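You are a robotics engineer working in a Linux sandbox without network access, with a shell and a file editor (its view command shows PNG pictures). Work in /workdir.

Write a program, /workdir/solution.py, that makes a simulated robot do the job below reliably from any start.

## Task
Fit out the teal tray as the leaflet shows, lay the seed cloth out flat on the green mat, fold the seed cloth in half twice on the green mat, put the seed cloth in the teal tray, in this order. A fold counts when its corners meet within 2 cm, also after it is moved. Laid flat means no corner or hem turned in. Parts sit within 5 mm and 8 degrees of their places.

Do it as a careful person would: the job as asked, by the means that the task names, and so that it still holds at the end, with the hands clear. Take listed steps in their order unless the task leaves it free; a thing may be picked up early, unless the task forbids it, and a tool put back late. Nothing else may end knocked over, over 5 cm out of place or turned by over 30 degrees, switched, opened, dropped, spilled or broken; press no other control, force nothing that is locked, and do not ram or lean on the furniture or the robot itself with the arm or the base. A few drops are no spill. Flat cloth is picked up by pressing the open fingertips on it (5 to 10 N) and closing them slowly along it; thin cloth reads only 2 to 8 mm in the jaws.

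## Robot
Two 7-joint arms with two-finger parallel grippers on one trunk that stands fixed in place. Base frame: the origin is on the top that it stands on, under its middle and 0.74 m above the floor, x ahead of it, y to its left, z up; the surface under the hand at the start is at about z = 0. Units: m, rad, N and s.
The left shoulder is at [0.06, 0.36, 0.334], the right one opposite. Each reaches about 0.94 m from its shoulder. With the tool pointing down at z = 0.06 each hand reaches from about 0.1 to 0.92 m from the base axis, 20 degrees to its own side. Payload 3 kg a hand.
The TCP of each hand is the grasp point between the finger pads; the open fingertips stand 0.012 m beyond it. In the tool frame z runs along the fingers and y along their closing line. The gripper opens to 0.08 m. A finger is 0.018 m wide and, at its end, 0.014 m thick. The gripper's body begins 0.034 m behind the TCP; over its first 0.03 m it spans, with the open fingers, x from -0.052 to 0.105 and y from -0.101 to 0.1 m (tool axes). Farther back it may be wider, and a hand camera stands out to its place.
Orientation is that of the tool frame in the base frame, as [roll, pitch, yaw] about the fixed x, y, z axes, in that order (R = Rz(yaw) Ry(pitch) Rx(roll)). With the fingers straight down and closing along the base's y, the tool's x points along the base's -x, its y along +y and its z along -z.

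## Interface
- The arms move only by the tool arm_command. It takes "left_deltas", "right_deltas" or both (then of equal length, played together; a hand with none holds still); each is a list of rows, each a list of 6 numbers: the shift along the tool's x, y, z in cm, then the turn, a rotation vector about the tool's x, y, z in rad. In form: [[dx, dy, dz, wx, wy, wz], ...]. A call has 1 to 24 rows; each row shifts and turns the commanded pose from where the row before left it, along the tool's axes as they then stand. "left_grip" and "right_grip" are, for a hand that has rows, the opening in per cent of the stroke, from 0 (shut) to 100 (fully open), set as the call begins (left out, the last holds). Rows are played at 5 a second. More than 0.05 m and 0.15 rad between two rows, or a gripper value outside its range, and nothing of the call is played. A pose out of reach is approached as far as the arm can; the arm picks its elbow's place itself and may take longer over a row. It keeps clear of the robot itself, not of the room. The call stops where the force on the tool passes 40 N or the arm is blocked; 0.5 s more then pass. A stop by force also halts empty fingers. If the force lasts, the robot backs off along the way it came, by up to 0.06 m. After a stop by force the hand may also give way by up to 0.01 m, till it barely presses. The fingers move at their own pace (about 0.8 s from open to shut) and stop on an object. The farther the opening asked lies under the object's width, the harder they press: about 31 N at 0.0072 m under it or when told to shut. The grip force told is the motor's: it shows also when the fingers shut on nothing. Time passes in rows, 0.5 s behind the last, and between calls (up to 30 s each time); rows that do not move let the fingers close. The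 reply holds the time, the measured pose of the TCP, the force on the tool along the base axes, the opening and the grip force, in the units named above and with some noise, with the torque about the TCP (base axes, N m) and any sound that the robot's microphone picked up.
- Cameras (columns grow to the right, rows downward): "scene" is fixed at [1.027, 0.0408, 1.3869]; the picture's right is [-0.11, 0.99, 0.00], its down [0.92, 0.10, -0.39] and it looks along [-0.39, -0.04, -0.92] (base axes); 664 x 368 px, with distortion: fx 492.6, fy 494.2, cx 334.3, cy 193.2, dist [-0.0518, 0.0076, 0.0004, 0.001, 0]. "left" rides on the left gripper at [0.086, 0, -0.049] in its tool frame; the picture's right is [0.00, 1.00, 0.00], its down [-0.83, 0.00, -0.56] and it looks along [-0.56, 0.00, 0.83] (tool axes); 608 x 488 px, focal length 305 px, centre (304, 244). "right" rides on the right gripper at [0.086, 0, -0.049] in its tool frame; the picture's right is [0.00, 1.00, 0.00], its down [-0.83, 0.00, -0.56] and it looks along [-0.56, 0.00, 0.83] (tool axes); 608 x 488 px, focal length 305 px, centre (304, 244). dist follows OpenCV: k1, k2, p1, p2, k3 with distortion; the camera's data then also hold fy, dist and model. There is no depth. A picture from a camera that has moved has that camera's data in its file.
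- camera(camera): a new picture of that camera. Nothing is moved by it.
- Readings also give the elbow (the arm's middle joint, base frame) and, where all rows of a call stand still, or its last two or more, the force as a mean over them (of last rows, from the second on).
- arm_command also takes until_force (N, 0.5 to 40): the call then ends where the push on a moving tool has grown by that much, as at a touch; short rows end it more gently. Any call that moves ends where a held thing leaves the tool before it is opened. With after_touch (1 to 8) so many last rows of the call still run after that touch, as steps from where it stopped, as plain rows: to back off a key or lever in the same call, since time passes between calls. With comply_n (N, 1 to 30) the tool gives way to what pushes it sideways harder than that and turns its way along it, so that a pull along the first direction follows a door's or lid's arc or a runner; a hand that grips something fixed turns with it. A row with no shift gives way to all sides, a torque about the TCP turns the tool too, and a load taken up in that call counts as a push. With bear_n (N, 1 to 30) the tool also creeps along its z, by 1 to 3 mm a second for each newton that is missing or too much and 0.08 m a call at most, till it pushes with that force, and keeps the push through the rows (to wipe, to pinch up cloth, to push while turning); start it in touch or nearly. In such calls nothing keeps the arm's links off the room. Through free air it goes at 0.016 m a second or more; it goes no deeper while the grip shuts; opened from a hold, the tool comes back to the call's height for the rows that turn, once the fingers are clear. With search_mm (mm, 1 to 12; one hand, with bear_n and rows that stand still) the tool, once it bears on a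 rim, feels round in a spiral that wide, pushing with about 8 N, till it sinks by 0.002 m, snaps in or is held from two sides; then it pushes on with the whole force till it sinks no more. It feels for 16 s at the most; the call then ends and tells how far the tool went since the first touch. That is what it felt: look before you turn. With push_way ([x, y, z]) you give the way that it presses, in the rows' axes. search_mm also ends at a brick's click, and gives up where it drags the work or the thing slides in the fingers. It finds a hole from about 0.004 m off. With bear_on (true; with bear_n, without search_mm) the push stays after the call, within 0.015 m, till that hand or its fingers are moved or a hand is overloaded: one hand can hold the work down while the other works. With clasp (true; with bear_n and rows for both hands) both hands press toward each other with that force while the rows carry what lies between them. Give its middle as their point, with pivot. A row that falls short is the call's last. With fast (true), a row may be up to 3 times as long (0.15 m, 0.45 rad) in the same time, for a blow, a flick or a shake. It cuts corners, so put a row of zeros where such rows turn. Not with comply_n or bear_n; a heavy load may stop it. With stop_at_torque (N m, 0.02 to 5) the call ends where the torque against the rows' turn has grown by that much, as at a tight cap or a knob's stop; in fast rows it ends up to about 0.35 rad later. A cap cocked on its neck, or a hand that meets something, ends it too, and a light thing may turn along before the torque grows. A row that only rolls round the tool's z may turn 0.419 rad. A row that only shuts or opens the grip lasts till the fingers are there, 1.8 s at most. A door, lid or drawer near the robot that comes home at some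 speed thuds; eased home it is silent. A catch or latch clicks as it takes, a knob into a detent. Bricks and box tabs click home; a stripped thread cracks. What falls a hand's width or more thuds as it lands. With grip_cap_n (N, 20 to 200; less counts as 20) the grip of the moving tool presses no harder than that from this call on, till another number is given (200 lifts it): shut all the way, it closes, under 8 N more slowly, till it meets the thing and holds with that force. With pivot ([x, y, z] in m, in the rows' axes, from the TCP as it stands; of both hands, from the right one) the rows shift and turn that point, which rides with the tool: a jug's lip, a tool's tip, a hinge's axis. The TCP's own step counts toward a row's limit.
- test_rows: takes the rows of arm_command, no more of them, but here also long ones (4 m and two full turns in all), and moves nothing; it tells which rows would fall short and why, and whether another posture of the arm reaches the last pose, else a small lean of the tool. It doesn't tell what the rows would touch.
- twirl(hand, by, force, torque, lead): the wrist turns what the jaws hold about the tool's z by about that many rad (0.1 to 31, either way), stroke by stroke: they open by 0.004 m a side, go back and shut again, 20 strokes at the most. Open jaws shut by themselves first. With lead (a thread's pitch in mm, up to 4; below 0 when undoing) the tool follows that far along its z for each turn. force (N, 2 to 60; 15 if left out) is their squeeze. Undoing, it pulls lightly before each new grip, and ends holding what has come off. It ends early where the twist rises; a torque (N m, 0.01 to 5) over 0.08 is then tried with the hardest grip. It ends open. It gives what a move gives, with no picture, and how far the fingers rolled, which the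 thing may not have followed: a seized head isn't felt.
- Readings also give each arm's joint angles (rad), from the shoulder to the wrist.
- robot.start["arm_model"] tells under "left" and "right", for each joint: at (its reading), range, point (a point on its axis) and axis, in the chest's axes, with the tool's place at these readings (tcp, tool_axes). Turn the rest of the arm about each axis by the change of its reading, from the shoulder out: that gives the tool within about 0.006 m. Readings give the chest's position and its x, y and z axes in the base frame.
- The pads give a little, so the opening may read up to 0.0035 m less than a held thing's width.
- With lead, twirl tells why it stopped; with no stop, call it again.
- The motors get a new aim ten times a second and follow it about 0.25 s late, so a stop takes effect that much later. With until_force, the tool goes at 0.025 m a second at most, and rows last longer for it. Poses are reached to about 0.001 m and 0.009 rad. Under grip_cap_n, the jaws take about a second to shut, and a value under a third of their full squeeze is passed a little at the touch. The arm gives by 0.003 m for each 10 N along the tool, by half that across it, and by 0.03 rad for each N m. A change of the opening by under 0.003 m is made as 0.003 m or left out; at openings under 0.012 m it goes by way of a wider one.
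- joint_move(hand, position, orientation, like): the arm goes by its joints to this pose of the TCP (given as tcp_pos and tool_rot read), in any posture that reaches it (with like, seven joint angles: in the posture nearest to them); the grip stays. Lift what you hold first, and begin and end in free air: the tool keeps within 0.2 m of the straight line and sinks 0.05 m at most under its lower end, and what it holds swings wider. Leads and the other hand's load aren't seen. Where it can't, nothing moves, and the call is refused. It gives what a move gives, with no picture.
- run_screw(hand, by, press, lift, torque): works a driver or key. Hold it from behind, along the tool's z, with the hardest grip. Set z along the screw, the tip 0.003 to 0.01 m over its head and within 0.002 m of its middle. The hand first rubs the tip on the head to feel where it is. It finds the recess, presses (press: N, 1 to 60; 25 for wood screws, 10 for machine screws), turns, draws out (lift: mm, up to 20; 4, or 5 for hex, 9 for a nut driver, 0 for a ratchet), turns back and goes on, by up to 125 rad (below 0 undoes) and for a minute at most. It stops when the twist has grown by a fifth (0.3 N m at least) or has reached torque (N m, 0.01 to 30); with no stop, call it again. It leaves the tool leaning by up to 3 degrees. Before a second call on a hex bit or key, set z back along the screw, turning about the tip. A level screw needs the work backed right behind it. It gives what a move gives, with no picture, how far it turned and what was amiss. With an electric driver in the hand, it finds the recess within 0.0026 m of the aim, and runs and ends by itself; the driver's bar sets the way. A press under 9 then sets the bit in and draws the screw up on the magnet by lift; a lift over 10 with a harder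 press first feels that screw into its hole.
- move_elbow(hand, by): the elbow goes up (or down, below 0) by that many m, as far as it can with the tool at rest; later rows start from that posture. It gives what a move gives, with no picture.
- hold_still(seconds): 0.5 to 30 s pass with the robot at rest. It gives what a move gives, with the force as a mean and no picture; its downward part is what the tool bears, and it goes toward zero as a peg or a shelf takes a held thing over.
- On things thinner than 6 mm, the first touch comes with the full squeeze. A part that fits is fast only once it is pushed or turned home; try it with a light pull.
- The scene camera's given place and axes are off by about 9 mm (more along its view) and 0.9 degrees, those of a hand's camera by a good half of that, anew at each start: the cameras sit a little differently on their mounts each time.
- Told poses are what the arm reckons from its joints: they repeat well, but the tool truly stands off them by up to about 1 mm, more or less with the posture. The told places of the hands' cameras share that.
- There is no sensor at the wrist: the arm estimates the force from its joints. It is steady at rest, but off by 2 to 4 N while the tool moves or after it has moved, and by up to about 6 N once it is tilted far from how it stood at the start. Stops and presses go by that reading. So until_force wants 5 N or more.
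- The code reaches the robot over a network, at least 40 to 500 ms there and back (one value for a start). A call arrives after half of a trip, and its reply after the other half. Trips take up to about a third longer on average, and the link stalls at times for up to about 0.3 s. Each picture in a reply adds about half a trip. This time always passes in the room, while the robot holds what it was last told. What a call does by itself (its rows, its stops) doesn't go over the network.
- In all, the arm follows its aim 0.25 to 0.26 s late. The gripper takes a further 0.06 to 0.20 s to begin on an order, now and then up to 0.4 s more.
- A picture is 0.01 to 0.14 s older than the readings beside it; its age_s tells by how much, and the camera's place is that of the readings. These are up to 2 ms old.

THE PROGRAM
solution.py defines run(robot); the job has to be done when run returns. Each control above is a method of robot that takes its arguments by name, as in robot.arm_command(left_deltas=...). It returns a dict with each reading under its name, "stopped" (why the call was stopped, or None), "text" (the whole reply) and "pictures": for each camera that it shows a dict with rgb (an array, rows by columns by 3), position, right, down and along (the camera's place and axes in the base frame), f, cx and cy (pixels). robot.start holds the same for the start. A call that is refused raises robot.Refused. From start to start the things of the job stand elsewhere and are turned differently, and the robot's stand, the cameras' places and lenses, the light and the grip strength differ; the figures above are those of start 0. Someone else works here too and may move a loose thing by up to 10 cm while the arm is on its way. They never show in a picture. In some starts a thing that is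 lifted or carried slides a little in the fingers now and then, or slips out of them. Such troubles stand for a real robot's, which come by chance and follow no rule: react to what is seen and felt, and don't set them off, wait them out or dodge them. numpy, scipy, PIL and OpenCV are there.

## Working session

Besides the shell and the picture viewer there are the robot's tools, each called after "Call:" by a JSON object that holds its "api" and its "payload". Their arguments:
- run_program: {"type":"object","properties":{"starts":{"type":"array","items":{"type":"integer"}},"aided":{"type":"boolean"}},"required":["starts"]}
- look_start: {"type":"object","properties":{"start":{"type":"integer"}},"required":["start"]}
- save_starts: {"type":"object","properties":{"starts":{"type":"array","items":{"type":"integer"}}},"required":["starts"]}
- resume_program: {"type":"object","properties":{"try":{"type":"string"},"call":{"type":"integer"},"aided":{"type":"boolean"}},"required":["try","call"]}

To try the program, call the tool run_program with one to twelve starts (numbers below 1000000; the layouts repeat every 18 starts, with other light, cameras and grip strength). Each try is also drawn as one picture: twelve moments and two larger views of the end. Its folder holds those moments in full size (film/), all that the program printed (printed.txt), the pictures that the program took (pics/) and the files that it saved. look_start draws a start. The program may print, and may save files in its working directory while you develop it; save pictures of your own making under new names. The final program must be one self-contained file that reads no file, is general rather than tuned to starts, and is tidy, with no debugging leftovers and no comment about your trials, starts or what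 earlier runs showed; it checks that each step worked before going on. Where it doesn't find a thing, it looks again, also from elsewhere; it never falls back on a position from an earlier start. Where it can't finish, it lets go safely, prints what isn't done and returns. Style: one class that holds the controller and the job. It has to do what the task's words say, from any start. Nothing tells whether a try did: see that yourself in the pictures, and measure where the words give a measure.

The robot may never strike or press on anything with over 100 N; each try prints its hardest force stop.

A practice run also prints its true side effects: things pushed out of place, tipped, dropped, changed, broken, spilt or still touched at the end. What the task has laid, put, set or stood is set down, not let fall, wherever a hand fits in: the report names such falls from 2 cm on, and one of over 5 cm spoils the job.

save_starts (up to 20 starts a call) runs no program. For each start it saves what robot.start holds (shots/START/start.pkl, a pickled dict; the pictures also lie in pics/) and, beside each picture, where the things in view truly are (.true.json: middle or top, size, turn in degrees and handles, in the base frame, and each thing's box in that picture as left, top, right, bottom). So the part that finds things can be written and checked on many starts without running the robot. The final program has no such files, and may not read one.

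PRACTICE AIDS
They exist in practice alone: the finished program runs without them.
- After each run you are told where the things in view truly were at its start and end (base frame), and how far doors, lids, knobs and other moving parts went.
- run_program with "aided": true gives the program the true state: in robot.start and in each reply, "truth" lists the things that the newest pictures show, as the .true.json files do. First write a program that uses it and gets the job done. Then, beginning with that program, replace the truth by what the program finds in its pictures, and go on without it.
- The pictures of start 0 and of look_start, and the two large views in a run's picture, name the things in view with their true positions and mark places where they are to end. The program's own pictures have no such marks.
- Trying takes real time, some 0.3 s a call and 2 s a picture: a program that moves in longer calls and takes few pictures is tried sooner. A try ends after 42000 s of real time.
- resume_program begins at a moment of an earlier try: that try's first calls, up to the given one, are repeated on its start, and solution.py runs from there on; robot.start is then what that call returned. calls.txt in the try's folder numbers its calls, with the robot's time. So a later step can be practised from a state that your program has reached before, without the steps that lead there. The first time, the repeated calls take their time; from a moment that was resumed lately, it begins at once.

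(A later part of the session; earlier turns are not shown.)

```bash
cd /workdir && cat src/f_parts.py
```

```text
        self.leaflet = locate_leaflet([self.corrected(view) for view in views[2:4]], self.mat)

    def table(self, pitch=0.004, ahead=0.27):
        return table_grid((0.16, self.mat[1] - 0.64), (self.mat[0] + ahead, self.mat[1] + 0.56), pitch)

    def seat(self, slot):
        return beside(self.tray, (0.0, slot), TRAY_FLOOR + LATH[2] / 2)

    def look_round(self, wider=0.0):
        """Find the tray, the board, the laths and the free part of the mat, from three sides; returns the views."""
        self.rise(HANDS)
        views = []
        for x, aside, z, yaw, pitch in ((0.41, 0.38, 0.33, 0.4, -0.2), (0.5, 0.47, 0.33, 1.57, -0.15), (0.66, 0.25, 0.31, 2.8, -0.1)):
            self.move({hand: camera_pose((x, self.mat[1] + max(aside - wider, 0.25) * SIDE[hand]), z + wider / 2, -yaw * SIDE[hand], pitch)
                       for hand in HANDS}, opening=STROKE)
            views += [self.look(hand) for hand in HANDS]
            self.unwind()
        grid = self.table()
        allowed = np.ones(grid.shape[:2], np.float32)
        if self.leaflet is not None:
            allowed[(grid @ self.leaflet.normal < self.leaflet.depth) & (np.abs(grid[..., 1] - self.mat[1]) < 0.24)] = 0
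        self.tray = locate_tray(views[0::2], grid)
        self.board = locate_board(views[1::2], grid[:-15])
        self.laths = locate_laths(views, grid, allowed, [] if self.tray is None else [self.seat(slot) for slot in SLOTS])
        green = np.any([sample(mat_mask(view.rgb).astype(np.float32), project(view, at(grid, 0.0))) > 0.5 for view in views], 0)
        taken = (covered(grid - self.mat[:2], self.mat[2], np.full(2, self.mat[3] - 0.02), 0.004) > 0.5) & ~green
        self.clearance = 0.004 * cv2.distanceTransform((~taken).astype(np.uint8), cv2.DIST_L2, 3)
        PARTS(self)
        return views

    def clear_of_cloth(self, spots):
        """How far spots are from whatever lay on the mat at the last look round."""
        return sample(self.clearance, (spots - self.table()[0, 0])[..., ::-1] / 0.004, 1.0)

    def see_tray(self, hand):
        """Find the tray afresh from above; returns the view."""
        for z in (0.27, 0.37, 0.3):
            self.travel(hand, camera_pose(beside(self.tray, (-0.06, 0.0), 0.0), z, self.tray[3], -0.25))
            view = self.look(hand)
            tray = locate_tray([view], self.table())
            if tray is not None:
                moved, self.tray = np.linalg.norm((tray - self.tray)[:2]), tray
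                TRAYERR(self)
                if moved < 0.02:
                    return view
        raise Trouble("the tray was not found")

    def tray_stayed(self, hand):
        """Whether the tray is still where it was seen."""
        tray, share = fit_tray([self.look(hand)], self.tray)
        NOTE('   stayed', np.round((tray - self.tray)[[0, 1, 3]] * 1000, 1), round(share, 2))
        ahead, aside = (tray - self.tray)[:2] @ turned(self.tray[3])[:2, :2]
        return share > 0.3 and abs(ahead) < 0.01 and abs(aside) < 0.004

    # ------------------------------------------------------------ moving rigid things

    def rise(self, hands):
        low = {hand: raised(self.aim[hand], SAFE_HEIGHT - self.aim[hand][2]) for hand in hands
               if self.aim[hand][2] < SAFE_HEIGHT - 0.03}
        if low:
            self.move(low, step=0.03)

    def travel(self, hand, goal):
        """Take one hand to a pose by a way that is clear of the table's things, and park the other."""
        other, start = OTHER[hand], self.aim[hand]
        holding = self.width(hand) < STROKE - 0.01 and self.state[hand + "_grasp_force"] > 5
        self.rise([other])
        parked = pose((0.5, self.mat[1] + SIDE[other] * 0.53 + 0.03), 0.38, -0.3 * SIDE[other])
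        if np.linalg.norm(self.aim[other] - parked) > 0.02:
            self.move({other: parked})
        ends = [raised(p, max(SAFE_HEIGHT - p[2], 0.0)) for p in (start, goal)]
        lane = [shifted(p, (0.46 - p[0], SIDE[hand] * max(-0.29 - SIDE[hand] * p[1], 0.0))) if p[0] < 0.46 else p for p in ends]
        path = [ends[0], *lane, ends[1], goal]
        if np.linalg.norm((goal - start)[:2]) < 0.12 and min(start[2], goal[2]) > 0.1:
            path = [goal]
        path = [p for p, before in zip(path, [start] + path) if np.linalg.norm(p - before) > 1e-4] or [goal]
        (self.carry if holding else self.move)({hand: path}, step=0.035, rest=1)
        if np.linalg.norm(self.aim[hand] - goal) > 0.004:
            self.move({hand: raised(self.aim[hand], max(0.2 - self.aim[hand][2], 0.0))})
            self.unwind()
            self.move({hand: [ends[1], goal]}, step=0.025, rest=1)
        if np.linalg.norm(self.aim[hand] - goal) > 0.004:
            raise Trouble("the " + hand + " hand could not get to its place")

    def lower(self, hand, goal, clear):
        """Bring a hand down to a pose, feeling its way over the last stretch; returns by how much it fell short."""
        if self.aim[hand][2] > goal[2] + clear + 0.002 and self.move({hand: raised(goal, clear)}, step=0.02):
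            return clear
        for _ in range(4):
            before = self.measured(hand)[2]
            self.move({hand: goal}, step=0.004, until_force=7)
            if self.measured(hand)[2] - goal[2] < 0.006 or before - self.measured(hand)[2] < 0.003:
                break
        LOG('lowered', self, [hand])
        return self.measured(hand)[2] - goal[2]

    def release(self, hand, opening):
        self.stay([hand], 1, opening=opening)
        self.move({hand: shifted(raised(self.aim[hand], 0.06), -0.06 * tool_axes(self.aim[hand])[:2, 2])}, step=0.02)

    def set_down(self, hand):
        """Lower whatever a hand holds on to the mat, and let it go."""
        place = pose(self.mat[:2] + [0.03, 0.06 * SIDE[hand]], TIP + 0.004, self.aim[hand][3])
        self.move({hand: [raised(self.aim[hand], max(0.22 - self.aim[hand][2], 0.0)), raised(place, max(self.aim[hand][2], 0.2))]})
        self.lower(hand, pose(self.aim[hand], place[2], *self.aim[hand][3:]), 0.1)
        self.release(hand, min(self.width(hand) + 0.03, STROKE))

    # ------------------------------------------------------------ the laths

    def lath_grips(self, hand, lath, offsets):
        """The ways in which a hand can take a lath, the best first; an offset puts its middle ahead of the fingers."""
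        grips, boxes = [], self.boxes(lath)
        jaws = ((0.046, 0.0), (0.039, 0.0), (0.032, 0.0), (0.036, 0.005), (0.036, -0.005))
        for turns, offset, (opening, aside) in product(range(-2, 3), offsets, jaws):
            place = pose(lath, lath[2], lath[3] + turns * np.pi, lath[4] * (-1) ** turns)
            p = bringing(pose((offset, aside), 0.0, 0.0), place)
            if not in_reach(hand, p):
                continue
            tips = finger_points(p, opening)
            floor = max([0.001] + [size[2] for box, size in boxes if beyond_box(tips, box, size).min() < 0.0025])
            depth = min(p[2] - floor - 0.0015, 0.003)
            bite = depth + (0.006 if abs(lath[5]) < 0.25 else 0.003 if abs(lath[5]) < 1.0 else 0.009)
            p[2] += TIP - depth
            missed = sum(np.linalg.norm((miss - p)[:2]) < 0.012 for miss in self.misses)
            if self.room_at(p, skip=lath) > 0.008 and self.room_at(raised(p, 0.1), STROKE) > 0.008 and bite > -0.001:
                worth = 100 * bite + 10 * opening - 20 * abs(aside) - 2 * abs(offset) - 0.05 * abs(p[3] + SIDE[hand] * 0.9) - 0.4 * missed
                grips.append(SimpleNamespace(pose=p, opening=opening, bite=bite, worth=worth,
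                                             held=pose((offset, 0.0), depth - TIP, 0.0)))
        return sorted(grips, key=lambda grip: -grip.worth)

    def seating_grips(self, lath):
        """The grips with which the left hand can put a lath straight into the tray."""
        grips = self.lath_grips("left", lath, (0.04,)) if abs(lath[5]) < 0.3 and abs(lath[4]) < 0.04 else []
        return [grip for grip in grips if grip.bite > 0.007 and np.linalg.norm(grip.pose[:2] - shoulder("left")) < 0.75]

    def take_lath(self, hand, lath, grip):
        """Take a lath, after a last look at it from just above."""
        self.move({hand: self.aim[hand]}, opening=STROKE)
        self.travel(hand, raised(grip.pose, 0.1))
        view = self.look(hand)
        now, share = fit_lath([view], [yellowness(view)], lath, [0.01, 0.01, FIXED, 0.05, FIXED, FIXED], (16, 8, 4, 2))
        NOTE('   hover', hand, np.round((now - lath)[[0, 1, 3]] * 1000, 1), round(share, 2), 'bite %.1f open %.0f s %.0f' % (grip.bite * 1000, grip.opening * 1000, grip.held[0] * 1000))
        if share < 0.25 or np.linalg.norm((now - lath)[:2]) > 0.025:
            raise Trouble("the lath is no longer where it was seen")
        goal = shifted(grip.pose, now - lath) + [0, 0, 0, now[3] - lath[3], 0, 0]
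        goal[:2] += (turned(now[3] - lath[3]) - np.eye(3))[:2, :2] @ (grip.pose - lath)[:2]
        self.stay([hand], 1, opening=grip.opening)
        short = self.lower(hand, goal, 0.025)
        if short < grip.bite - 0.0015:
            self.stay([hand], 1, opening=0.0)
            LOG('shut', self, [hand])
            self.move({hand: raised(self.aim[hand], 0.008)}, step=0.004)
            if 0.008 < self.width(hand) < 0.029:
                self.laths = [other for other in self.laths if other is not lath]
                self.carry({hand: raised(self.aim[hand], 0.06)}, step=0.02)
                LOG('lifted', self, [hand])
                return grip.held - [0, 0, max(short, 0.0), 0, 0, 0]
        self.misses.append(grip.pose)
        self.release(hand, grip.opening)
        raise Trouble("a lath could not be taken")

    def free_place(self, hand, held):
        """Where on the mat a hand can lay its lath for the left hand."""
        places = np.array([pose(self.mat[:2] + [x, y], LATH[2] / 2, yaw)
                           for x, y, yaw in product(*[np.arange(-0.165, 0.17, 0.015)] * 2, np.pi / 4 * np.arange(-4, 5))])
        along, across = (places[:, None, :2] + np.linspace(-0.109, 0.109, 9)[:, None] * way(places[:, 3] + turn).T[:, None]
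                         for turn in (0.0, np.pi / 2))
        own, hands = self.clear_of_cloth(along), self.clear_of_cloth(across)
        worth = (np.minimum(own.min(1), 0.07) + 0.01 * np.minimum(hands / 0.02, 1).sum(1)
                 - 0.003 * np.abs(places[:, 3] - self.aim[hand][3]) - 0.1 * np.abs(places[:, 1] - self.mat[1] - 0.08))
        for k in np.argsort(-worth):
            if (own[k].min() < 0.02 or np.abs(along[k] - self.mat[:2]).max() > self.mat[3] / 2 - 0.03
                    or any(beyond_box(along[k], box, size).min() < 0.05 for box, size in self.boxes())):
                continue
            p = bringing(held, places[k])
            if in_reach(hand, p) and self.room_at(p) > 0.003 and self.seating_grips(places[k]):
                return places[k]
        raise Trouble("there is no room on the mat for a lath")

    def lay_lath(self, hand, held):
        """Lay a held lath flat on the mat; returns its place. One that is held on edge is then tipped over."""
        place = self.free_place(hand, held)
        goal = bringing(held, place)
        NOTE('   stage', np.round(place, 3), np.round(goal, 3))
        if self.width(hand) > 0.017:
            self.travel(hand, raised(goal, 0.1))
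            self.lower(hand, raised(goal, -0.002), 0.018)
        else:
            side = left_of(way(goal[3])) * np.sign(cross(way(goal[3]), self.mat[:2] - goal[:2]) or 1.0)
            goal = shifted(goal, -0.018 * side)
            self.travel(hand, raised(goal, 0.1))
            self.lower(hand, raised(goal, 0.004), 0.018)
            self.stay([hand], 1, opening=0.05)
            start = pose(goal, TIP + 0.018, goal[3])
            self.move({hand: [start, shifted(start, 0.036 * side)]}, step=0.006, rest=1)
        self.release(hand, 0.05)
        return place

    def lath_in_hand(self, hand, held):
        """How a lath lies in a hand, seen against the mat, or None if its end is out of sight."""
        self.carry({hand: shifted(self.aim[hand], -0.2 * left_of(way(self.tray[3])))}, rest=1)
        view = seen_from_hand(self.look(hand), self.measured(hand))
        image = yellowness(view)
        points = np.linspace([-0.095, 0, 0], [-0.03, 0, 0], 131) + [0, 0, held[2]]
        yellow = sample(image, project(view, points)[None])[0] > 0.3
        if yellow[:12].any() or not yellow.any():
            return None
        guess = held + [points[yellow.argmax(), 0] + LATH[0] / 2 - held[0], 0, 0, 0, 0, 0]
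        now, share = fit_lath([view], [image], guess, [0.01, 0.001, 0.002, FIXED, 0.05, FIXED], (24, 10, 5, 3), LATH - [0.001, 0.0013, 0.001])
        NOTE('   in hand', np.round(now * 1000, 1), round(share, 2), round(held[2] * 1000, 1))
        return now * [1, 0, 1, 0, 1, 0] if share > 0.4 else None

    def seat_lath(self, held, slot):
        """Lower the left hand's lath into a slot."""
        hand = "left"
        for _ in range(3):
            self.see_tray(hand)
            now = self.lath_in_hand(hand, held)
            if now is None:
                break
            goal = bringing(now, self.seat(slot))
            self.carry({hand: [raised(goal, 0.12), raised(goal, 0.07)]}, step=0.03, rest=1)
            if self.tray_stayed(hand):
                short = self.lower(hand, raised(goal, -0.003), 0.04) - 0.003
                NOTE('   short %.1f' % (short * 1000))
                if short < 0.005 and self.holds(hand):
                    self.release(hand, 0.031)
                    return
            self.carry({hand: raised(self.aim[hand], 0.05)}, step=0.02)
        self.lay_lath(hand, held)

    def bring_lath(self, loose, slot):
        """Bring the handiest of the loose laths into a slot, by way of the mat if need be."""
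        direct = [(grip.worth, lath, grip) for lath in loose for grip in self.seating_grips(lath)[:1]]
        if not direct:
            options = [(grip.worth - 2 * np.linalg.norm(lath[:2] - self.mat[:2]) - np.linalg.norm(lath[:2] - shoulder(hand)), hand, lath, grip)
                       for lath in loose for hand in HANDS for grip in self.lath_grips(hand, lath, np.arange(-0.09, 0.091, 0.015))[:1]]
            if not options:
                raise Trouble("no loose lath can be reached")
            _, hand, lath, grip = max(options, key=lambda option: option[0])
            lath = self.lay_lath(hand, self.take_lath(hand, lath, grip))
            direct = [(0.0, lath, self.seating_grips(lath)[0])]
        _, lath, grip = max(direct, key=lambda option: option[0])
        held = self.take_lath("left", lath, grip)
        if self.width("left") > 0.019:
            self.seat_lath(held, slot)
        else:
            self.lay_lath("left", held)

    def fit_laths(self):
        """Fill the tray's four slots."""
        failures = 0
        for _ in range(ROUNDS):
            self.look_round(0.07 * (failures % 3))
            try:
                if self.tray is None:
                    raise Trouble("the tray was not found")
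                self.label = None if self.board is None else beside(self.board, HOLDER, BOARD[2] + PLATE_HEIGHT)
                slots = [slot_of(lath, self.tray) for lath in self.laths]
                empty = [slot for slot in SLOTS if slot not in slots]
                if not empty:
                    return
                self.bring_lath([lath for lath, slot in zip(self.laths, slots) if slot is None], empty[0])
                failures = 0
            except Trouble as trouble:
                NOTE('TROUBLE', trouble)
                failures += 1
                if failures > GIVE_UP: raise
        raise Trouble("the laths are not all in their slots")

    # ------------------------------------------------------------ the label

    def see_label(self, hand, label, lean, height):
        """Look from above at a label that should stand at a place; returns where it stands, or None."""
        self.travel(hand, raised(pose(label, label[2], label[3], lean), height))
        place, share = fit_label(self.look(hand), label, [0.006, 0.006, FIXED, 0.05, FIXED, FIXED], 0.034)
        NOTE('   label', np.round(place * 1000, 1), round(share, 2), [(t['centre'], t['yaw'], t['tilt']) for t in TRUE(self, 'white seed label')])
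        return place if share > 0.5 else None

    def take_label(self, hand, lean):
        """Take the label by the edges of its plate; returns its place in the hand."""
        self.move({hand: self.aim[hand]}, opening=STROKE)
        for height in (0.09, 0.05):
            place = self.see_label(hand, self.label, lean, height)
            if place is None:
                raise Trouble("the label was not found")
            self.label = place
        held = pose((0.0, 0.0), -0.004, 0.0, lean)
        if self.lower(hand, bringing(held, place), 0.03) < 0.005:
            self.stay([hand], 1, opening=0.0)
            LOG('shut', self, [hand])
            if abs(self.width(hand) - PLATE[1]) < 0.006:
                self.label = None
                self.carry({hand: raised(self.aim[hand], 0.035)}, step=0.008)
                return held
        self.release(hand, STROKE)
        raise Trouble("the label could not be taken")

    def seat_label(self, hand, held):
        """Lower a held label into the tray's pocket."""
        for _ in range(5):
            self.see_tray(hand)
            seat = beside(self.tray, POCKET, POCKET_FLOOR + PLATE_HEIGHT)
            self.carry({hand: [raised(bringing(held, seat), z) for z in (0.09, 0.042)]}, step=0.025, rest=1)
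            view = self.look(hand)
            now, share = fit_label(seen_from_hand(view, self.measured(hand)), held, [0.002, 0.001, 0.002, 0.05, 0.1, 0.02], 0.0)
            pocket = locate_pocket(view, self.tray)
            NOTE('   in hand', np.round(now * 1000, 1).tolist(), round(share, 2), None if pocket is None else np.round((pocket - seat[:2]) * 1000, 1))
            held = now if share > 0.5 else held
            if pocket is not None:
                seat[:2] = pocket
                goal = bringing(held, seat)
                self.carry({hand: raised(goal, 0.032)}, step=0.005, rest=1)
                if self.lower(hand, raised(goal, -0.005), 0.04) > 0.012:
                    self.stay([hand], 3, bear_n=12, search_mm=4, push_way=(-UP @ tool_axes(goal)).tolist())
                    LOG('searched', self, [hand])
                    self.lower(hand, pose(self.aim[hand], goal[2] - 0.005, *goal[3:]), 0.04)
                NOTE('   short %.1f' % ((self.measured(hand)[2] - goal[2]) * 1000))
                if abs(self.measured(hand)[2] - goal[2]) < 0.0042 and self.holds(hand):
                    self.release(hand, 0.07)
                    self.label = seat
                    return
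            self.carry({hand: raised(self.aim[hand], 0.04)}, step=0.01)
        raise Trouble("the label would not go into the pocket")

    def fallen_grips(self, hand, label):
        """The ways in which a hand can take the fallen label by two edges, of its stake or beside it; the best first."""
        grips = []
        spots = [((-offset, 0.0), 0.0, STAKE[1]) for offset in (0.046, 0.036, 0.028)]
        spots += [((0.0, aside), np.pi / 2, PLATE[2]) for aside in (0.02, -0.02)]
        for turns, pitch, (spot, turn, width) in product(range(-2, 3), (0.0, 0.32, -0.32), spots):
            turn += turns * np.pi
            point = label[:3] + turned(*label[3:])[:, :2] @ spot
            p = backed(pose(point, point[2] - PLATE[0] / 2 + 0.007 * abs(pitch), label[3] + turn, pitch), TIP)
            held = np.array([*(label - p)[:3] @ tool_axes(p) @ FLIP, -turn, pitch, 0.0])
            room = min(self.room_at(raised(p, 0.004), width + 0.012), self.room_at(backed(p, 0.024), width + 0.036))
            missed = sum(np.linalg.norm((miss - p)[:2]) < 0.006 for miss in self.misses)
            if in_reach(hand, p) and room > 0.0005:
                worth = (20 * held[0] * (hand == "right") - 40 * spot[0] - 0.1 * abs(p[3] + SIDE[hand] * 0.9)
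                         - 10 * abs(pitch) - 4 * missed)
                grips.append(SimpleNamespace(pose=p, held=held, width=width, worth=worth))
        return sorted(grips, key=lambda grip: -grip.worth)

    def take_fallen(self, hand, label):
        """Take the fallen label with the fingertips just clear of what it lies on; returns its place in the hand."""
        grip = self.fallen_grips(hand, label)[0]
        self.move({hand: self.aim[hand]}, opening=STROKE)
        self.travel(hand, raised(grip.pose, 0.09))
        view = self.look(hand)
        now, share = fit_fallen_label([view], [whiteness(view)], label, [0.006, 0.006, FIXED, 0.1, FIXED, FIXED])
        NOTE('   hover label', hand, np.round(now * 1000).tolist(), round(share, 2), grip.held[:2].round(3), [(t['centre'], t['yaw'], t['tilt']) for t in TRUE(self, 'white seed label')])
        if share < 0.3:
            raise Trouble("the label is no longer where it was seen")
        self.stay([hand], 1, opening=grip.width + 0.012)
        goal = bringing(grip.held, pose(now, now[2], now[3]))
        self.lower(hand, raised(goal, max(-0.007, TIP - 0.002 - goal[2])), 0.025)
        self.stay([hand], 2)
        LOG('down', self, [hand])
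        self.move({hand: pose(self.aim[hand], self.measured(hand)[2], *goal[3:])}, rest=1)
        for gap in (grip.width + 0.003, grip.width - 0.001, 0.0):
            self.stay([hand], 2, opening=gap)
        self.move({hand: raised(self.aim[hand], 0.01)}, step=0.004)
        LOG('lifted', self, [hand]); FULL(self, 'stake', hand)
        if abs(self.width(hand) - grip.width) > 0.005:
            self.misses.append(grip.pose)
            self.release(hand, grip.width + 0.012)
            raise Trouble("the fallen label could not be taken")
        return grip.held

    def can_pass(self, label):
        """Whether the fallen label lies flat, and so that the right hand can take its stake with the plate ahead."""
        grips = self.fallen_grips("right", label)[:1]
        return np.abs(label[4:]).max() < 0.08 and any(grip.held[0] > 0.04 and not grip.held[4] for grip in grips)

    def lay_label(self, hand, held):
        """Lay the label on a free part of the mat, ready for the right hand; returns its place."""
        places = np.array([pose(self.mat[:2] + [x, y], PLATE[0] / 2, yaw)
                           for x, y, yaw in product(*[np.arange(-0.12, 0.13, 0.02)] * 2, held[3] + np.pi / 4 * np.arange(-4, 5))])
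        room = self.clear_of_cloth(places[:, None, :2] + np.linspace(-0.09, 0.0, 4)[:, None] * way(places[:, 3]).T[:, None])
        worth = np.minimum(room.min(1), 0.08) + 0.05 * places[:, 0] - 0.003 * np.abs(places[:, 3] - held[3] - self.aim[hand][3])
        for place in places[np.argsort(-worth)]:
            goal = bringing(held, place)
            if in_reach(hand, goal) and self.room_at(goal, STROKE) > 0.003 and self.can_pass(place):
                self.travel(hand, raised(goal, 0.1))
                self.lower(hand, raised(goal, 0.001), 0.025)
                self.release(hand, self.width(hand) + 0.012)
                return np.append(place[:3], [wrap(place[3]), 0.0, 0.0])
        raise Trouble("there is no room on the mat for the label")

    def pass_label(self, label):
        """Pick up the fallen label and pass it to the left hand, which takes its plate; returns its place in that hand."""
        if not self.can_pass(label):
            options = [(grip.worth - 5 * abs(np.linalg.norm(arm_of(hand, grip.pose)) - 0.6), hand)
                       for hand in HANDS for grip in self.fallen_grips(hand, label)[:1]]
            if not options:
                raise Trouble("the fallen label cannot be reached")
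            hand = max(options)[1]
            label = self.lay_label(hand, self.take_fallen(hand, label))
        given = pose(self.take_fallen("right", label), PLATE[0] / 2 - TIP, 0.0)
        held = pose((0.0, 0.0), -0.004, 0.0, -0.2)
        offer, take = (bringing(place, pose(self.mat[:2] + [0.06, 0.08], 0.22, side * np.pi / 2, -np.pi / 4 + 0.1 * side))
                       for place, side in ((given, 1), (held, -1)))
        upright = pose(offer, offer[2], offer[3])
        self.travel("right", upright)
        self.unwind()
        self.carry({"right": offer})
        self.move({"left": [backed(take, 0.14), backed(take, 0.05)]}, opening=STROKE, rest=1)
        self.carry({"right": offer})
        if self.move({"left": take}, step=0.01, rest=1) or np.linalg.norm((self.aim["left"] - take)[:3]) > 0.004:
            raise Trouble("the hands could not meet")
        for gap in (PLATE[1] + 0.004, 0.0):
            self.stay(["left"], 2, opening=gap)
        LOG('passing', self); NOTE('   joints', *[self.state[h + '_joint angles'] for h in HANDS])
        self.stay(["right"], 2, opening=STAKE[1] + 0.012)
        self.move({"right": [backed(offer, 0.06), shifted(raised(upright, 0.05), (0.0, -0.16))]}, step=0.02)
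        self.carry({"left": pose(take[:2] + [0.0, 0.08], take[2], take[3])})
        return held

    def bring_label(self, fallen):
        """Bring the label to the tray's pocket, from where it has fallen or else from its holder on the board."""
        if fallen is not None:
            hand, self.label = "left", None
            held = self.pass_label(fallen)
        else:
            self.label = beside(self.board, HOLDER, BOARD[2] + PLATE_HEIGHT)
            hand, lean = label_hand(self.label, beside(self.tray, POCKET, 0.0))
            held = self.take_label(hand, lean)
        NOTE('   label by', hand)
        self.seat_label(hand, held)

    def label_is_seated(self):
        seat = beside(self.tray, POCKET, POCKET_FLOOR + PLATE_HEIGHT)
        hand, lean = label_hand(seat)
        self.label = seat if any(self.see_label(hand, seat, lean, height) is not None for height in (0.08, 0.05)) else None
        return self.label is not None

    def fit_label(self):
        """Stand the label in the tray's pocket."""
        fallen = None
        for attempt in range(1, 2 * GIVE_UP):
            try:
                if self.tray is None or (self.board is None and fallen is None):
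                    raise Trouble("the tray or the board was not found")
                if attempt > 1 and fallen is None and self.label_is_seated():
                    return
                self.bring_label(fallen)
                if self.label_is_seated():
                    return
            except Trouble as trouble:
                NOTE('TROUBLE', trouble)
                self.withdraw()
            fallen = locate_fallen_label(self.look_round(0.07 * (attempt % 3)), self.table(0.002, 0.18))
        raise Trouble("the label is not in the tray's pocket")
```

```bash
cd /workdir && cat src/e_class.py src/h_job.py; cat dev/r_all.py; echo ----; cat /tmp/lh.py | head -50
```

```text
# ---------------------------------------------------------------- room for the hands

def hand_points(p):
    """Points on the hand's body and camera at a pose."""
    local = [np.array(list(product(*(np.linspace(a, b, n) for a, b, n in zip(low, high, counts)))))
             for (low, high), counts in zip(HAND_BOXES, ((3, 9, 3), (7, 3, 3)))]
    return p[:3] + np.vstack(local) @ tool_axes(p).T


def finger_points(p, opening):
    """Points on the ends of the two fingers at a pose."""
    spans = [sign * (opening / 2 + thick) for sign in (-1, 1) for thick in (0.0, 0.007, 0.014)]
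    return p[:3] + np.array(list(product((-0.009, 0.0, 0.009), spans, (TIP,)))) @ tool_axes(p).T


def beyond_box(points, place, size):
    """Roughly how far points are beside an upright box."""
    return (np.abs((points[:, :2] - place[:2]) @ turned(place[3])[:2, :2]) - np.array(size[:2]) / 2).max(1)


def shoulder(hand):
    return np.array([0.06, 0.36 * SIDE[hand]])


def arm_of(hand, p):
    """From the shoulder to the wrist, as seen from above."""
    return p[:2] - 0.3 * tool_axes(p)[:2, 2] - shoulder(hand)


def in_reach(hand, p, margin=0.3):
    """Whether the wrist gets to a pose, and the last joint is in range there."""
    arm = arm_of(hand, p)
    twist = SIDE[hand] * (p[3] - heading(arm))
    return REACH[0] < np.linalg.norm(arm) < REACH[1] and -3.64 + margin < twist < 2.07 - margin


def label_hand(*places):
    """The hand, and its pitch, that reaches a standing label most easily at some places."""
    return min((max(abs(np.linalg.norm(arm_of(hand, pose(p, 0.0, p[3], lean))) - 0.54) for p in places) + 0.1 * abs(lean), hand, lean)
               for hand in HANDS for lean in (-0.2, -0.1, 0.0, 0.1, 0.2))[1:]


def gap_between(left, right):
    """Roughly the least room between the two hands and forearms."""
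    hands, arms = [], []
    for hand, p in zip(HANDS, (left, right)):
        hands.append(hand_points(p))
        wrist = p[:3] - 0.31 * tool_axes(p)[:, 2]
        back = shoulder(hand) - wrist[:2]
        rise = np.interp(np.linalg.norm(back), (0.35, 0.6, 0.8), (1.3, 0.6, 0.15))
        forearm = [wrist + at(unit(back) * d, rise * max(d - 0.09, 0.0)) for d in np.linspace(0, 0.33, 12)]
        housing = wrist + at(0.088 * unit(back) + 0.055 * left_of(unit(back)), 0.0)
        arms.append(np.vstack([np.linspace(p[:3] - 0.13 * tool_axes(p)[:, 2], wrist, 7), forearm, housing]))

    def least(a, b):
        return np.linalg.norm(a[:, None] - b, axis=-1).min()

    return min(least(*hands) - 0.005, least(*arms) - 0.115,
               least(hands[0], arms[1]) - 0.06, least(hands[1], arms[0]) - 0.06)


def tilt(side, yaw, thickness, opening):
    """The roll that has the fingertip on one side so much higher than the other."""
    return np.sign(cross(way(yaw), side)) * thickness / (max(opening, 0.016) + 0.014)


def closing(opening):
    """The openings by which the jaws close slowly."""
    return [*np.linspace(opening, 0.0055, round(opening / 0.009) + 1), 0.0]


def hem_grip(hem, inward, yaw):
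    """A pinch across a hem: one fingertip stays on the cloth while the other scrapes the hem up to it."""
    stages = [(pose(hem + (HEM_DEPTH - gap / 2) * inward, TIP + 0.01, yaw), gap) for gap in closing(HEM_OPENING)]
    return SimpleNamespace(pose=stages[0][0], opening=HEM_OPENING, stages=stages, astride=False)


def plain_grip(point, yaw, edge=None, pitch=0.0, opening=HEM_OPENING):
    """A pinch that gathers the cloth from both sides; it is astride where both fingertips stand beside the cloth."""
    p = pose(point, TIP + 0.01, yaw, pitch)
    astride = edge is not None and not any(encloses(edge, tip) for tip in finger_points(p, opening + 0.006))
    return SimpleNamespace(pose=p, opening=opening, stages=[(p, gap) for gap in closing(opening)], astride=astride)


def stroke_to(hem, outward, yaw):
    """The poses of a stroke out over a hem, each with its opening.

    The inner fingertip stays where it is, and the outer one glides a layer higher.
    """
    return [(pose(hem + (opening / 2 - SWEEP_DEPTH) * outward, TIP + 0.003, yaw, 0.0, tilt(outward, yaw, 0.0026, opening)), opening)
            for opening in np.linspace(0.0, STROKE, 4)]


class Trouble(Exception):
    """A step of the job did not work."""


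class Slip(Trouble):
    """A hand lost what it held."""


class SproutingTrayJob:
    """The controller and the job."""

    def __init__(self, robot):
        self.robot = robot
        self.state = robot.start
        self.aim = {hand: np.zeros(6) for hand in HANDS}
        self.aim = {hand: self.measured(hand) for hand in HANDS}
        self.gains = {hand: np.ones(3, np.float32) for hand in HANDS}
        self.mounts = {hand: np.zeros(6) for hand in HANDS}
        self.mat = self.leaflet = self.tray = self.board = self.label = self.clearance = None
        self.laths = []
        self.misses = []
        self.done = 0

    # ------------------------------------------------------------ motion

    def measured(self, hand):
        axes = Rotation.from_euler("xyz", self.state[hand + "_tool_rot"]).as_matrix()
        pitch, roll, yaw = Rotation.from_matrix(axes @ FLIP).as_euler("yxz")
        p = self.state[hand + "_tcp_pos"]
        return pose(p, p[2], self.aim[hand][3] + wrap(yaw - self.aim[hand][3]), -pitch, roll)

    def width(self, hand):
        return self.state[hand + "_gripper_width"]

    def force(self, hand):
        return np.array(self.state.get(hand + "_mean force", self.state[hand + "_force"]))

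    def move(self, paths, step=0.045, opening=None, rest=0, **options):
        """Move hands together through their poses; returns why they were stopped, if they were.

        Cloth that settles in the jaws stops a call as if it had left them; the move then goes on.
        """
        if opening is not None:
            options.update({hand + "_grip": float(np.clip(100 * opening / STROKE, 0, 100)) for hand in paths})
        for _ in range(GIVE_UP):
            paths = self.play(in_steps({hand: np.vstack([self.aim[hand], path]) for hand, path in paths.items()}, step), rest, options)
            if "left the tool" not in (self.state["stopped"] or "") or not all(map(self.holds, paths)):
                break
        return self.state["stopped"]

    def play(self, lines, rest, options):
        """Play lines of poses row by row; returns what is left of them after a stop."""
        rows = {hand: [self.row(a, b) for a, b in zip(line, line[1:])] + [[0.0] * 6] * rest for hand, line in lines.items()}
        last = len(next(iter(lines.values()))) - 1
        for first in range(0, last + rest, ROWS):
            self.state = self.robot.arm_command(**{hand + "_deltas": rows[hand][first:first + ROWS] for hand in lines}, **options)
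            end, settled = min(first + ROWS, last), rest and first + ROWS > last
            for hand, line in lines.items():
                reached = self.measured(hand)
                astray = np.linalg.norm((reached - line[end])[:3]) > (0.002 if settled else 0.008)
                self.aim[hand] = reached if astray or self.state["stopped"] or "bear_n" in options else line[end]
            offs = np.max([np.linalg.norm((line - self.aim[hand])[:, :3], axis=1) for hand, line in lines.items()], 0)
            if self.state["stopped"] or offs[end] > 0.03:
                end = min(first + offs[min(first, last):end + 1].argmin() + 1, last)
                break
        return {hand: line[end:] for hand, line in lines.items()}

    @staticmethod
    def row(start, end):
        axes = tool_axes(start)
        turn = Rotation.from_matrix(axes.T @ tool_axes(end)).as_rotvec()
        return [float(v) for v in (*(100 * (end - start)[:3] @ axes), *turn)]

    def holds(self, hand):
        return self.width(hand) > 0.0008

    def carry(self, paths, **options):
        """Move hands that hold something, and go no further if they lose it, are stopped or fall short."""
        stopped = self.move(paths, **options)
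        if not all(map(self.holds, paths)):
            raise Slip("what was held slipped from the fingers")
        short = max(np.linalg.norm((np.atleast_2d(path)[-1] - self.aim[hand])[:3]) for hand, path in paths.items())
        if (stopped or short > 0.02) and "until_force" not in options:
            raise Trouble(stopped or "a hand could not get to its place")

    def stay(self, hands, rows=1, **options):
        return self.move({hand: self.aim[hand] for hand in hands}, rest=rows - 1, **options)

    def unwind(self):
        """Bring raised arms that have wound themselves round at the shoulder back to their plain posture."""
        for hand, p in self.aim.items():
            if abs(self.state[hand + "_joint angles"][2]) > 0.55 and p[2] > 0.16:
                out = SIDE[hand] * heading(arm_of(hand, p))
                try:
                    self.state = self.robot.joint_move(
                        hand=hand, position=p[:3].tolist(), like=[-out, 0.0, 0.0, 2.2, 0.0, 1.0, SIDE[hand] * p[3] - out],
                        orientation=Rotation.from_matrix(tool_axes(p)).as_euler("xyz").tolist())
                except self.robot.Refused:
                    continue

    def look(self, hand):
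        return self.corrected(make_view(self.robot.camera(camera=hand)["pictures"][hand], hand, self.width(hand)))

    def corrected(self, view):
        view.rgb = np.where(view.rgb.min(-1, keepdims=True) > 250, view.rgb, view.rgb * self.gains[view.hand])
        return remounted(view, self.mounts[view.hand])

    def boxes(self, skip=None):
        """The rigid things on the table, as places and sizes of boxes that stand on it."""
        boxes = [(lath, (*LATH[:2], lath_ends(lath)[:, 2].max() + LATH[2] / 2)) for lath in self.laths if lath is not skip]
        if self.board is not None:
            boxes += [(self.board, BOARD)] + [(beside(self.board, (x, 0.0), 0.0), (0.008, BOARD[1], 0.016)) for x in RIBS]
            boxes.append((beside(self.board, HOLDER, 0.0), (0.01, 0.022, 0.028)))
        if self.tray is not None:
            boxes += [(self.tray, (*TRAY[:2], TRAY_FLOOR)), (beside(self.tray, POCKET, 0.0), (0.014, 0.026, 0.034))]
            for sign in (-1, 1):
                boxes += [(beside(self.tray, (0.113 * sign, 0.0), 0.0), (0.004, *TRAY[1:])),
                          (beside(self.tray, (0.0, 0.113 * sign), 0.0), (TRAY[0], 0.004, TRAY[2]))]
        if self.label is not None and self.label is not skip:
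            boxes.append((self.label, (0.01, PLATE[1], self.label[2] + PLATE[2] / 2)))
        return boxes

    def room_at(self, p, opening=None, skip=None):
        """The least room between a hand and the rigid things; its fingers count if an opening is given."""
        points = hand_points(p) if opening is None else np.vstack([hand_points(p), finger_points(p, opening)])
        rooms = [points[:, 1].min() - (self.mat[1] - 0.65)]
        if self.leaflet is not None:
            ahead = points[:, :2] @ self.leaflet.normal - self.leaflet.depth + 0.48 * points[:, 2]
            aside = np.abs(points[:, 1] - self.mat[1]) - 0.28
            rooms.append(np.max([0.9 * ahead, aside, points[:, 2] - 0.27], 0).min())
        rooms += [np.maximum(beyond_box(points, place, size), points[:, 2] - size[2]).min() for place, size in self.boxes(skip)]
        return min(rooms)

    # ------------------------------------------------------------ finding the way about

    def survey(self):
        """Find the mat, and calibrate both cameras on its edges."""
        self.move({hand: camera_pose((0.44, 0.24 * SIDE[hand]), 0.40, 0.0, -0.3) for hand in HANDS}, opening=STROKE)
        views = [self.look(hand) for hand in HANDS]
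        mat = locate_mat(views)
        if mat is None:
            raise Trouble("the green mat was not found")
        for ahead, aside, z, yaw in ((0.0, 0.26, 0.27, 1.57), (0.15, 0.2, 0.32, 2.6)):
            self.move({hand: camera_pose(mat[:2] + [ahead, aside * SIDE[hand]], z, -yaw * SIDE[hand], -0.1)
                       for hand in HANDS})
            views += [self.look(hand) for hand in HANDS]
        self.gains, self.mounts, self.mat, share = calibrate(views, mat)


    # ------------------------------------------------------------ the job

    def handle_cloth(self):
        """Lay the cloth flat, fold it and put it in the tray; what comes out badly is begun afresh."""
        for attempt in range(1, FRESH_STARTS + 1):
            self.done, self.misses = 1, []
            edge = self.lay_flat()
            allowed = 0.0065 + 0.001 * attempt
            try:
                self.done = 2
                if bluntness(self.fold(edge)) > allowed:
                    raise Trouble("the cloth's corners do not meet")
                self.done = 3
                edge = self.stow()
                if bluntness(edge) > allowed + 0.004 or area_of(edge) < 0.23 * CLOTH ** 2:
                    raise Trouble("the cloth did not stay folded in the tray")
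                self.done = 4
                return
            except Trouble as trouble:
                NOTE('TROUBLE', trouble)
                if attempt == FRESH_STARTS:
                    raise
                self.unfold()

    def withdraw(self):
        """Set down whatever a hand still holds, and take both hands clear."""
        holding = [hand for hand in HANDS if self.holds(hand) and self.state[hand + "_grasp_force"] > 2]
        if holding and self.mat is not None:
            hand, other = holding[0], OTHER[holding[0]]
            self.stay([other], 1, opening=STROKE)
            self.move({other: [self.apart(other), self.rest_pose(other)]})
            self.set_down(hand)
        self.rise(HANDS)
        self.stay(HANDS, 2, opening=STROKE)

    def work(self):
        try:
            self.survey()
            self.fit_laths()
            self.fit_label()
            self.rise(HANDS)
            NOTE('PARTS DONE')
            self.handle_cloth()
        except (Trouble, self.robot.Refused) as trouble:
            print(f"Stopped, because {trouble}. Not done: {'; '.join(STEPS[self.done:])}.")
        self.withdraw()


def run(robot):
    SproutingTrayJob(robot).work()

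----
import sys,time; sys.path.insert(0,'/workdir/dev')
from pv import *; from pt import pics_at
from solution import *
def hand_of(v):
    M=np.array([[0,1,0],[-0.829,0,-0.559],[-0.559,0,0.829]]).T
    ax=v.axes@np.linalg.inv(M); pitch,roll,yaw=Rotation.from_matrix(ax@FLIP).as_euler('yxz'); p=v.place-ax@CAMERA_MOUNT
    return pose(p,p[2],yaw,-pitch,roll)
def t(run,t0,t1,lean):
    j=job(run)
    for f in pics_at(run,t0,t1):
        v=load(f); view=seen_from_hand(j.corrected(v),hand_of(v)); held=pose((0,0),-0.004,0,lean); t=time.time()
        fits=[fit_label(view, held+[0,0,-slid,0,swung,0],[0.002,0.001,0.003,0.05,0.1,0.02],0.0) for slid,swung in product((0,0.007,0.014),(0,-0.3,0.3))]
        b=max(fits,key=lambda f:f[1]); print(f[-14:],np.round([f[1] for f in fits],2),np.round(b[0]*1000,1).tolist(),'%.1f'%(time.time()-t))
t('123_start60',392,517,-0.1)
```

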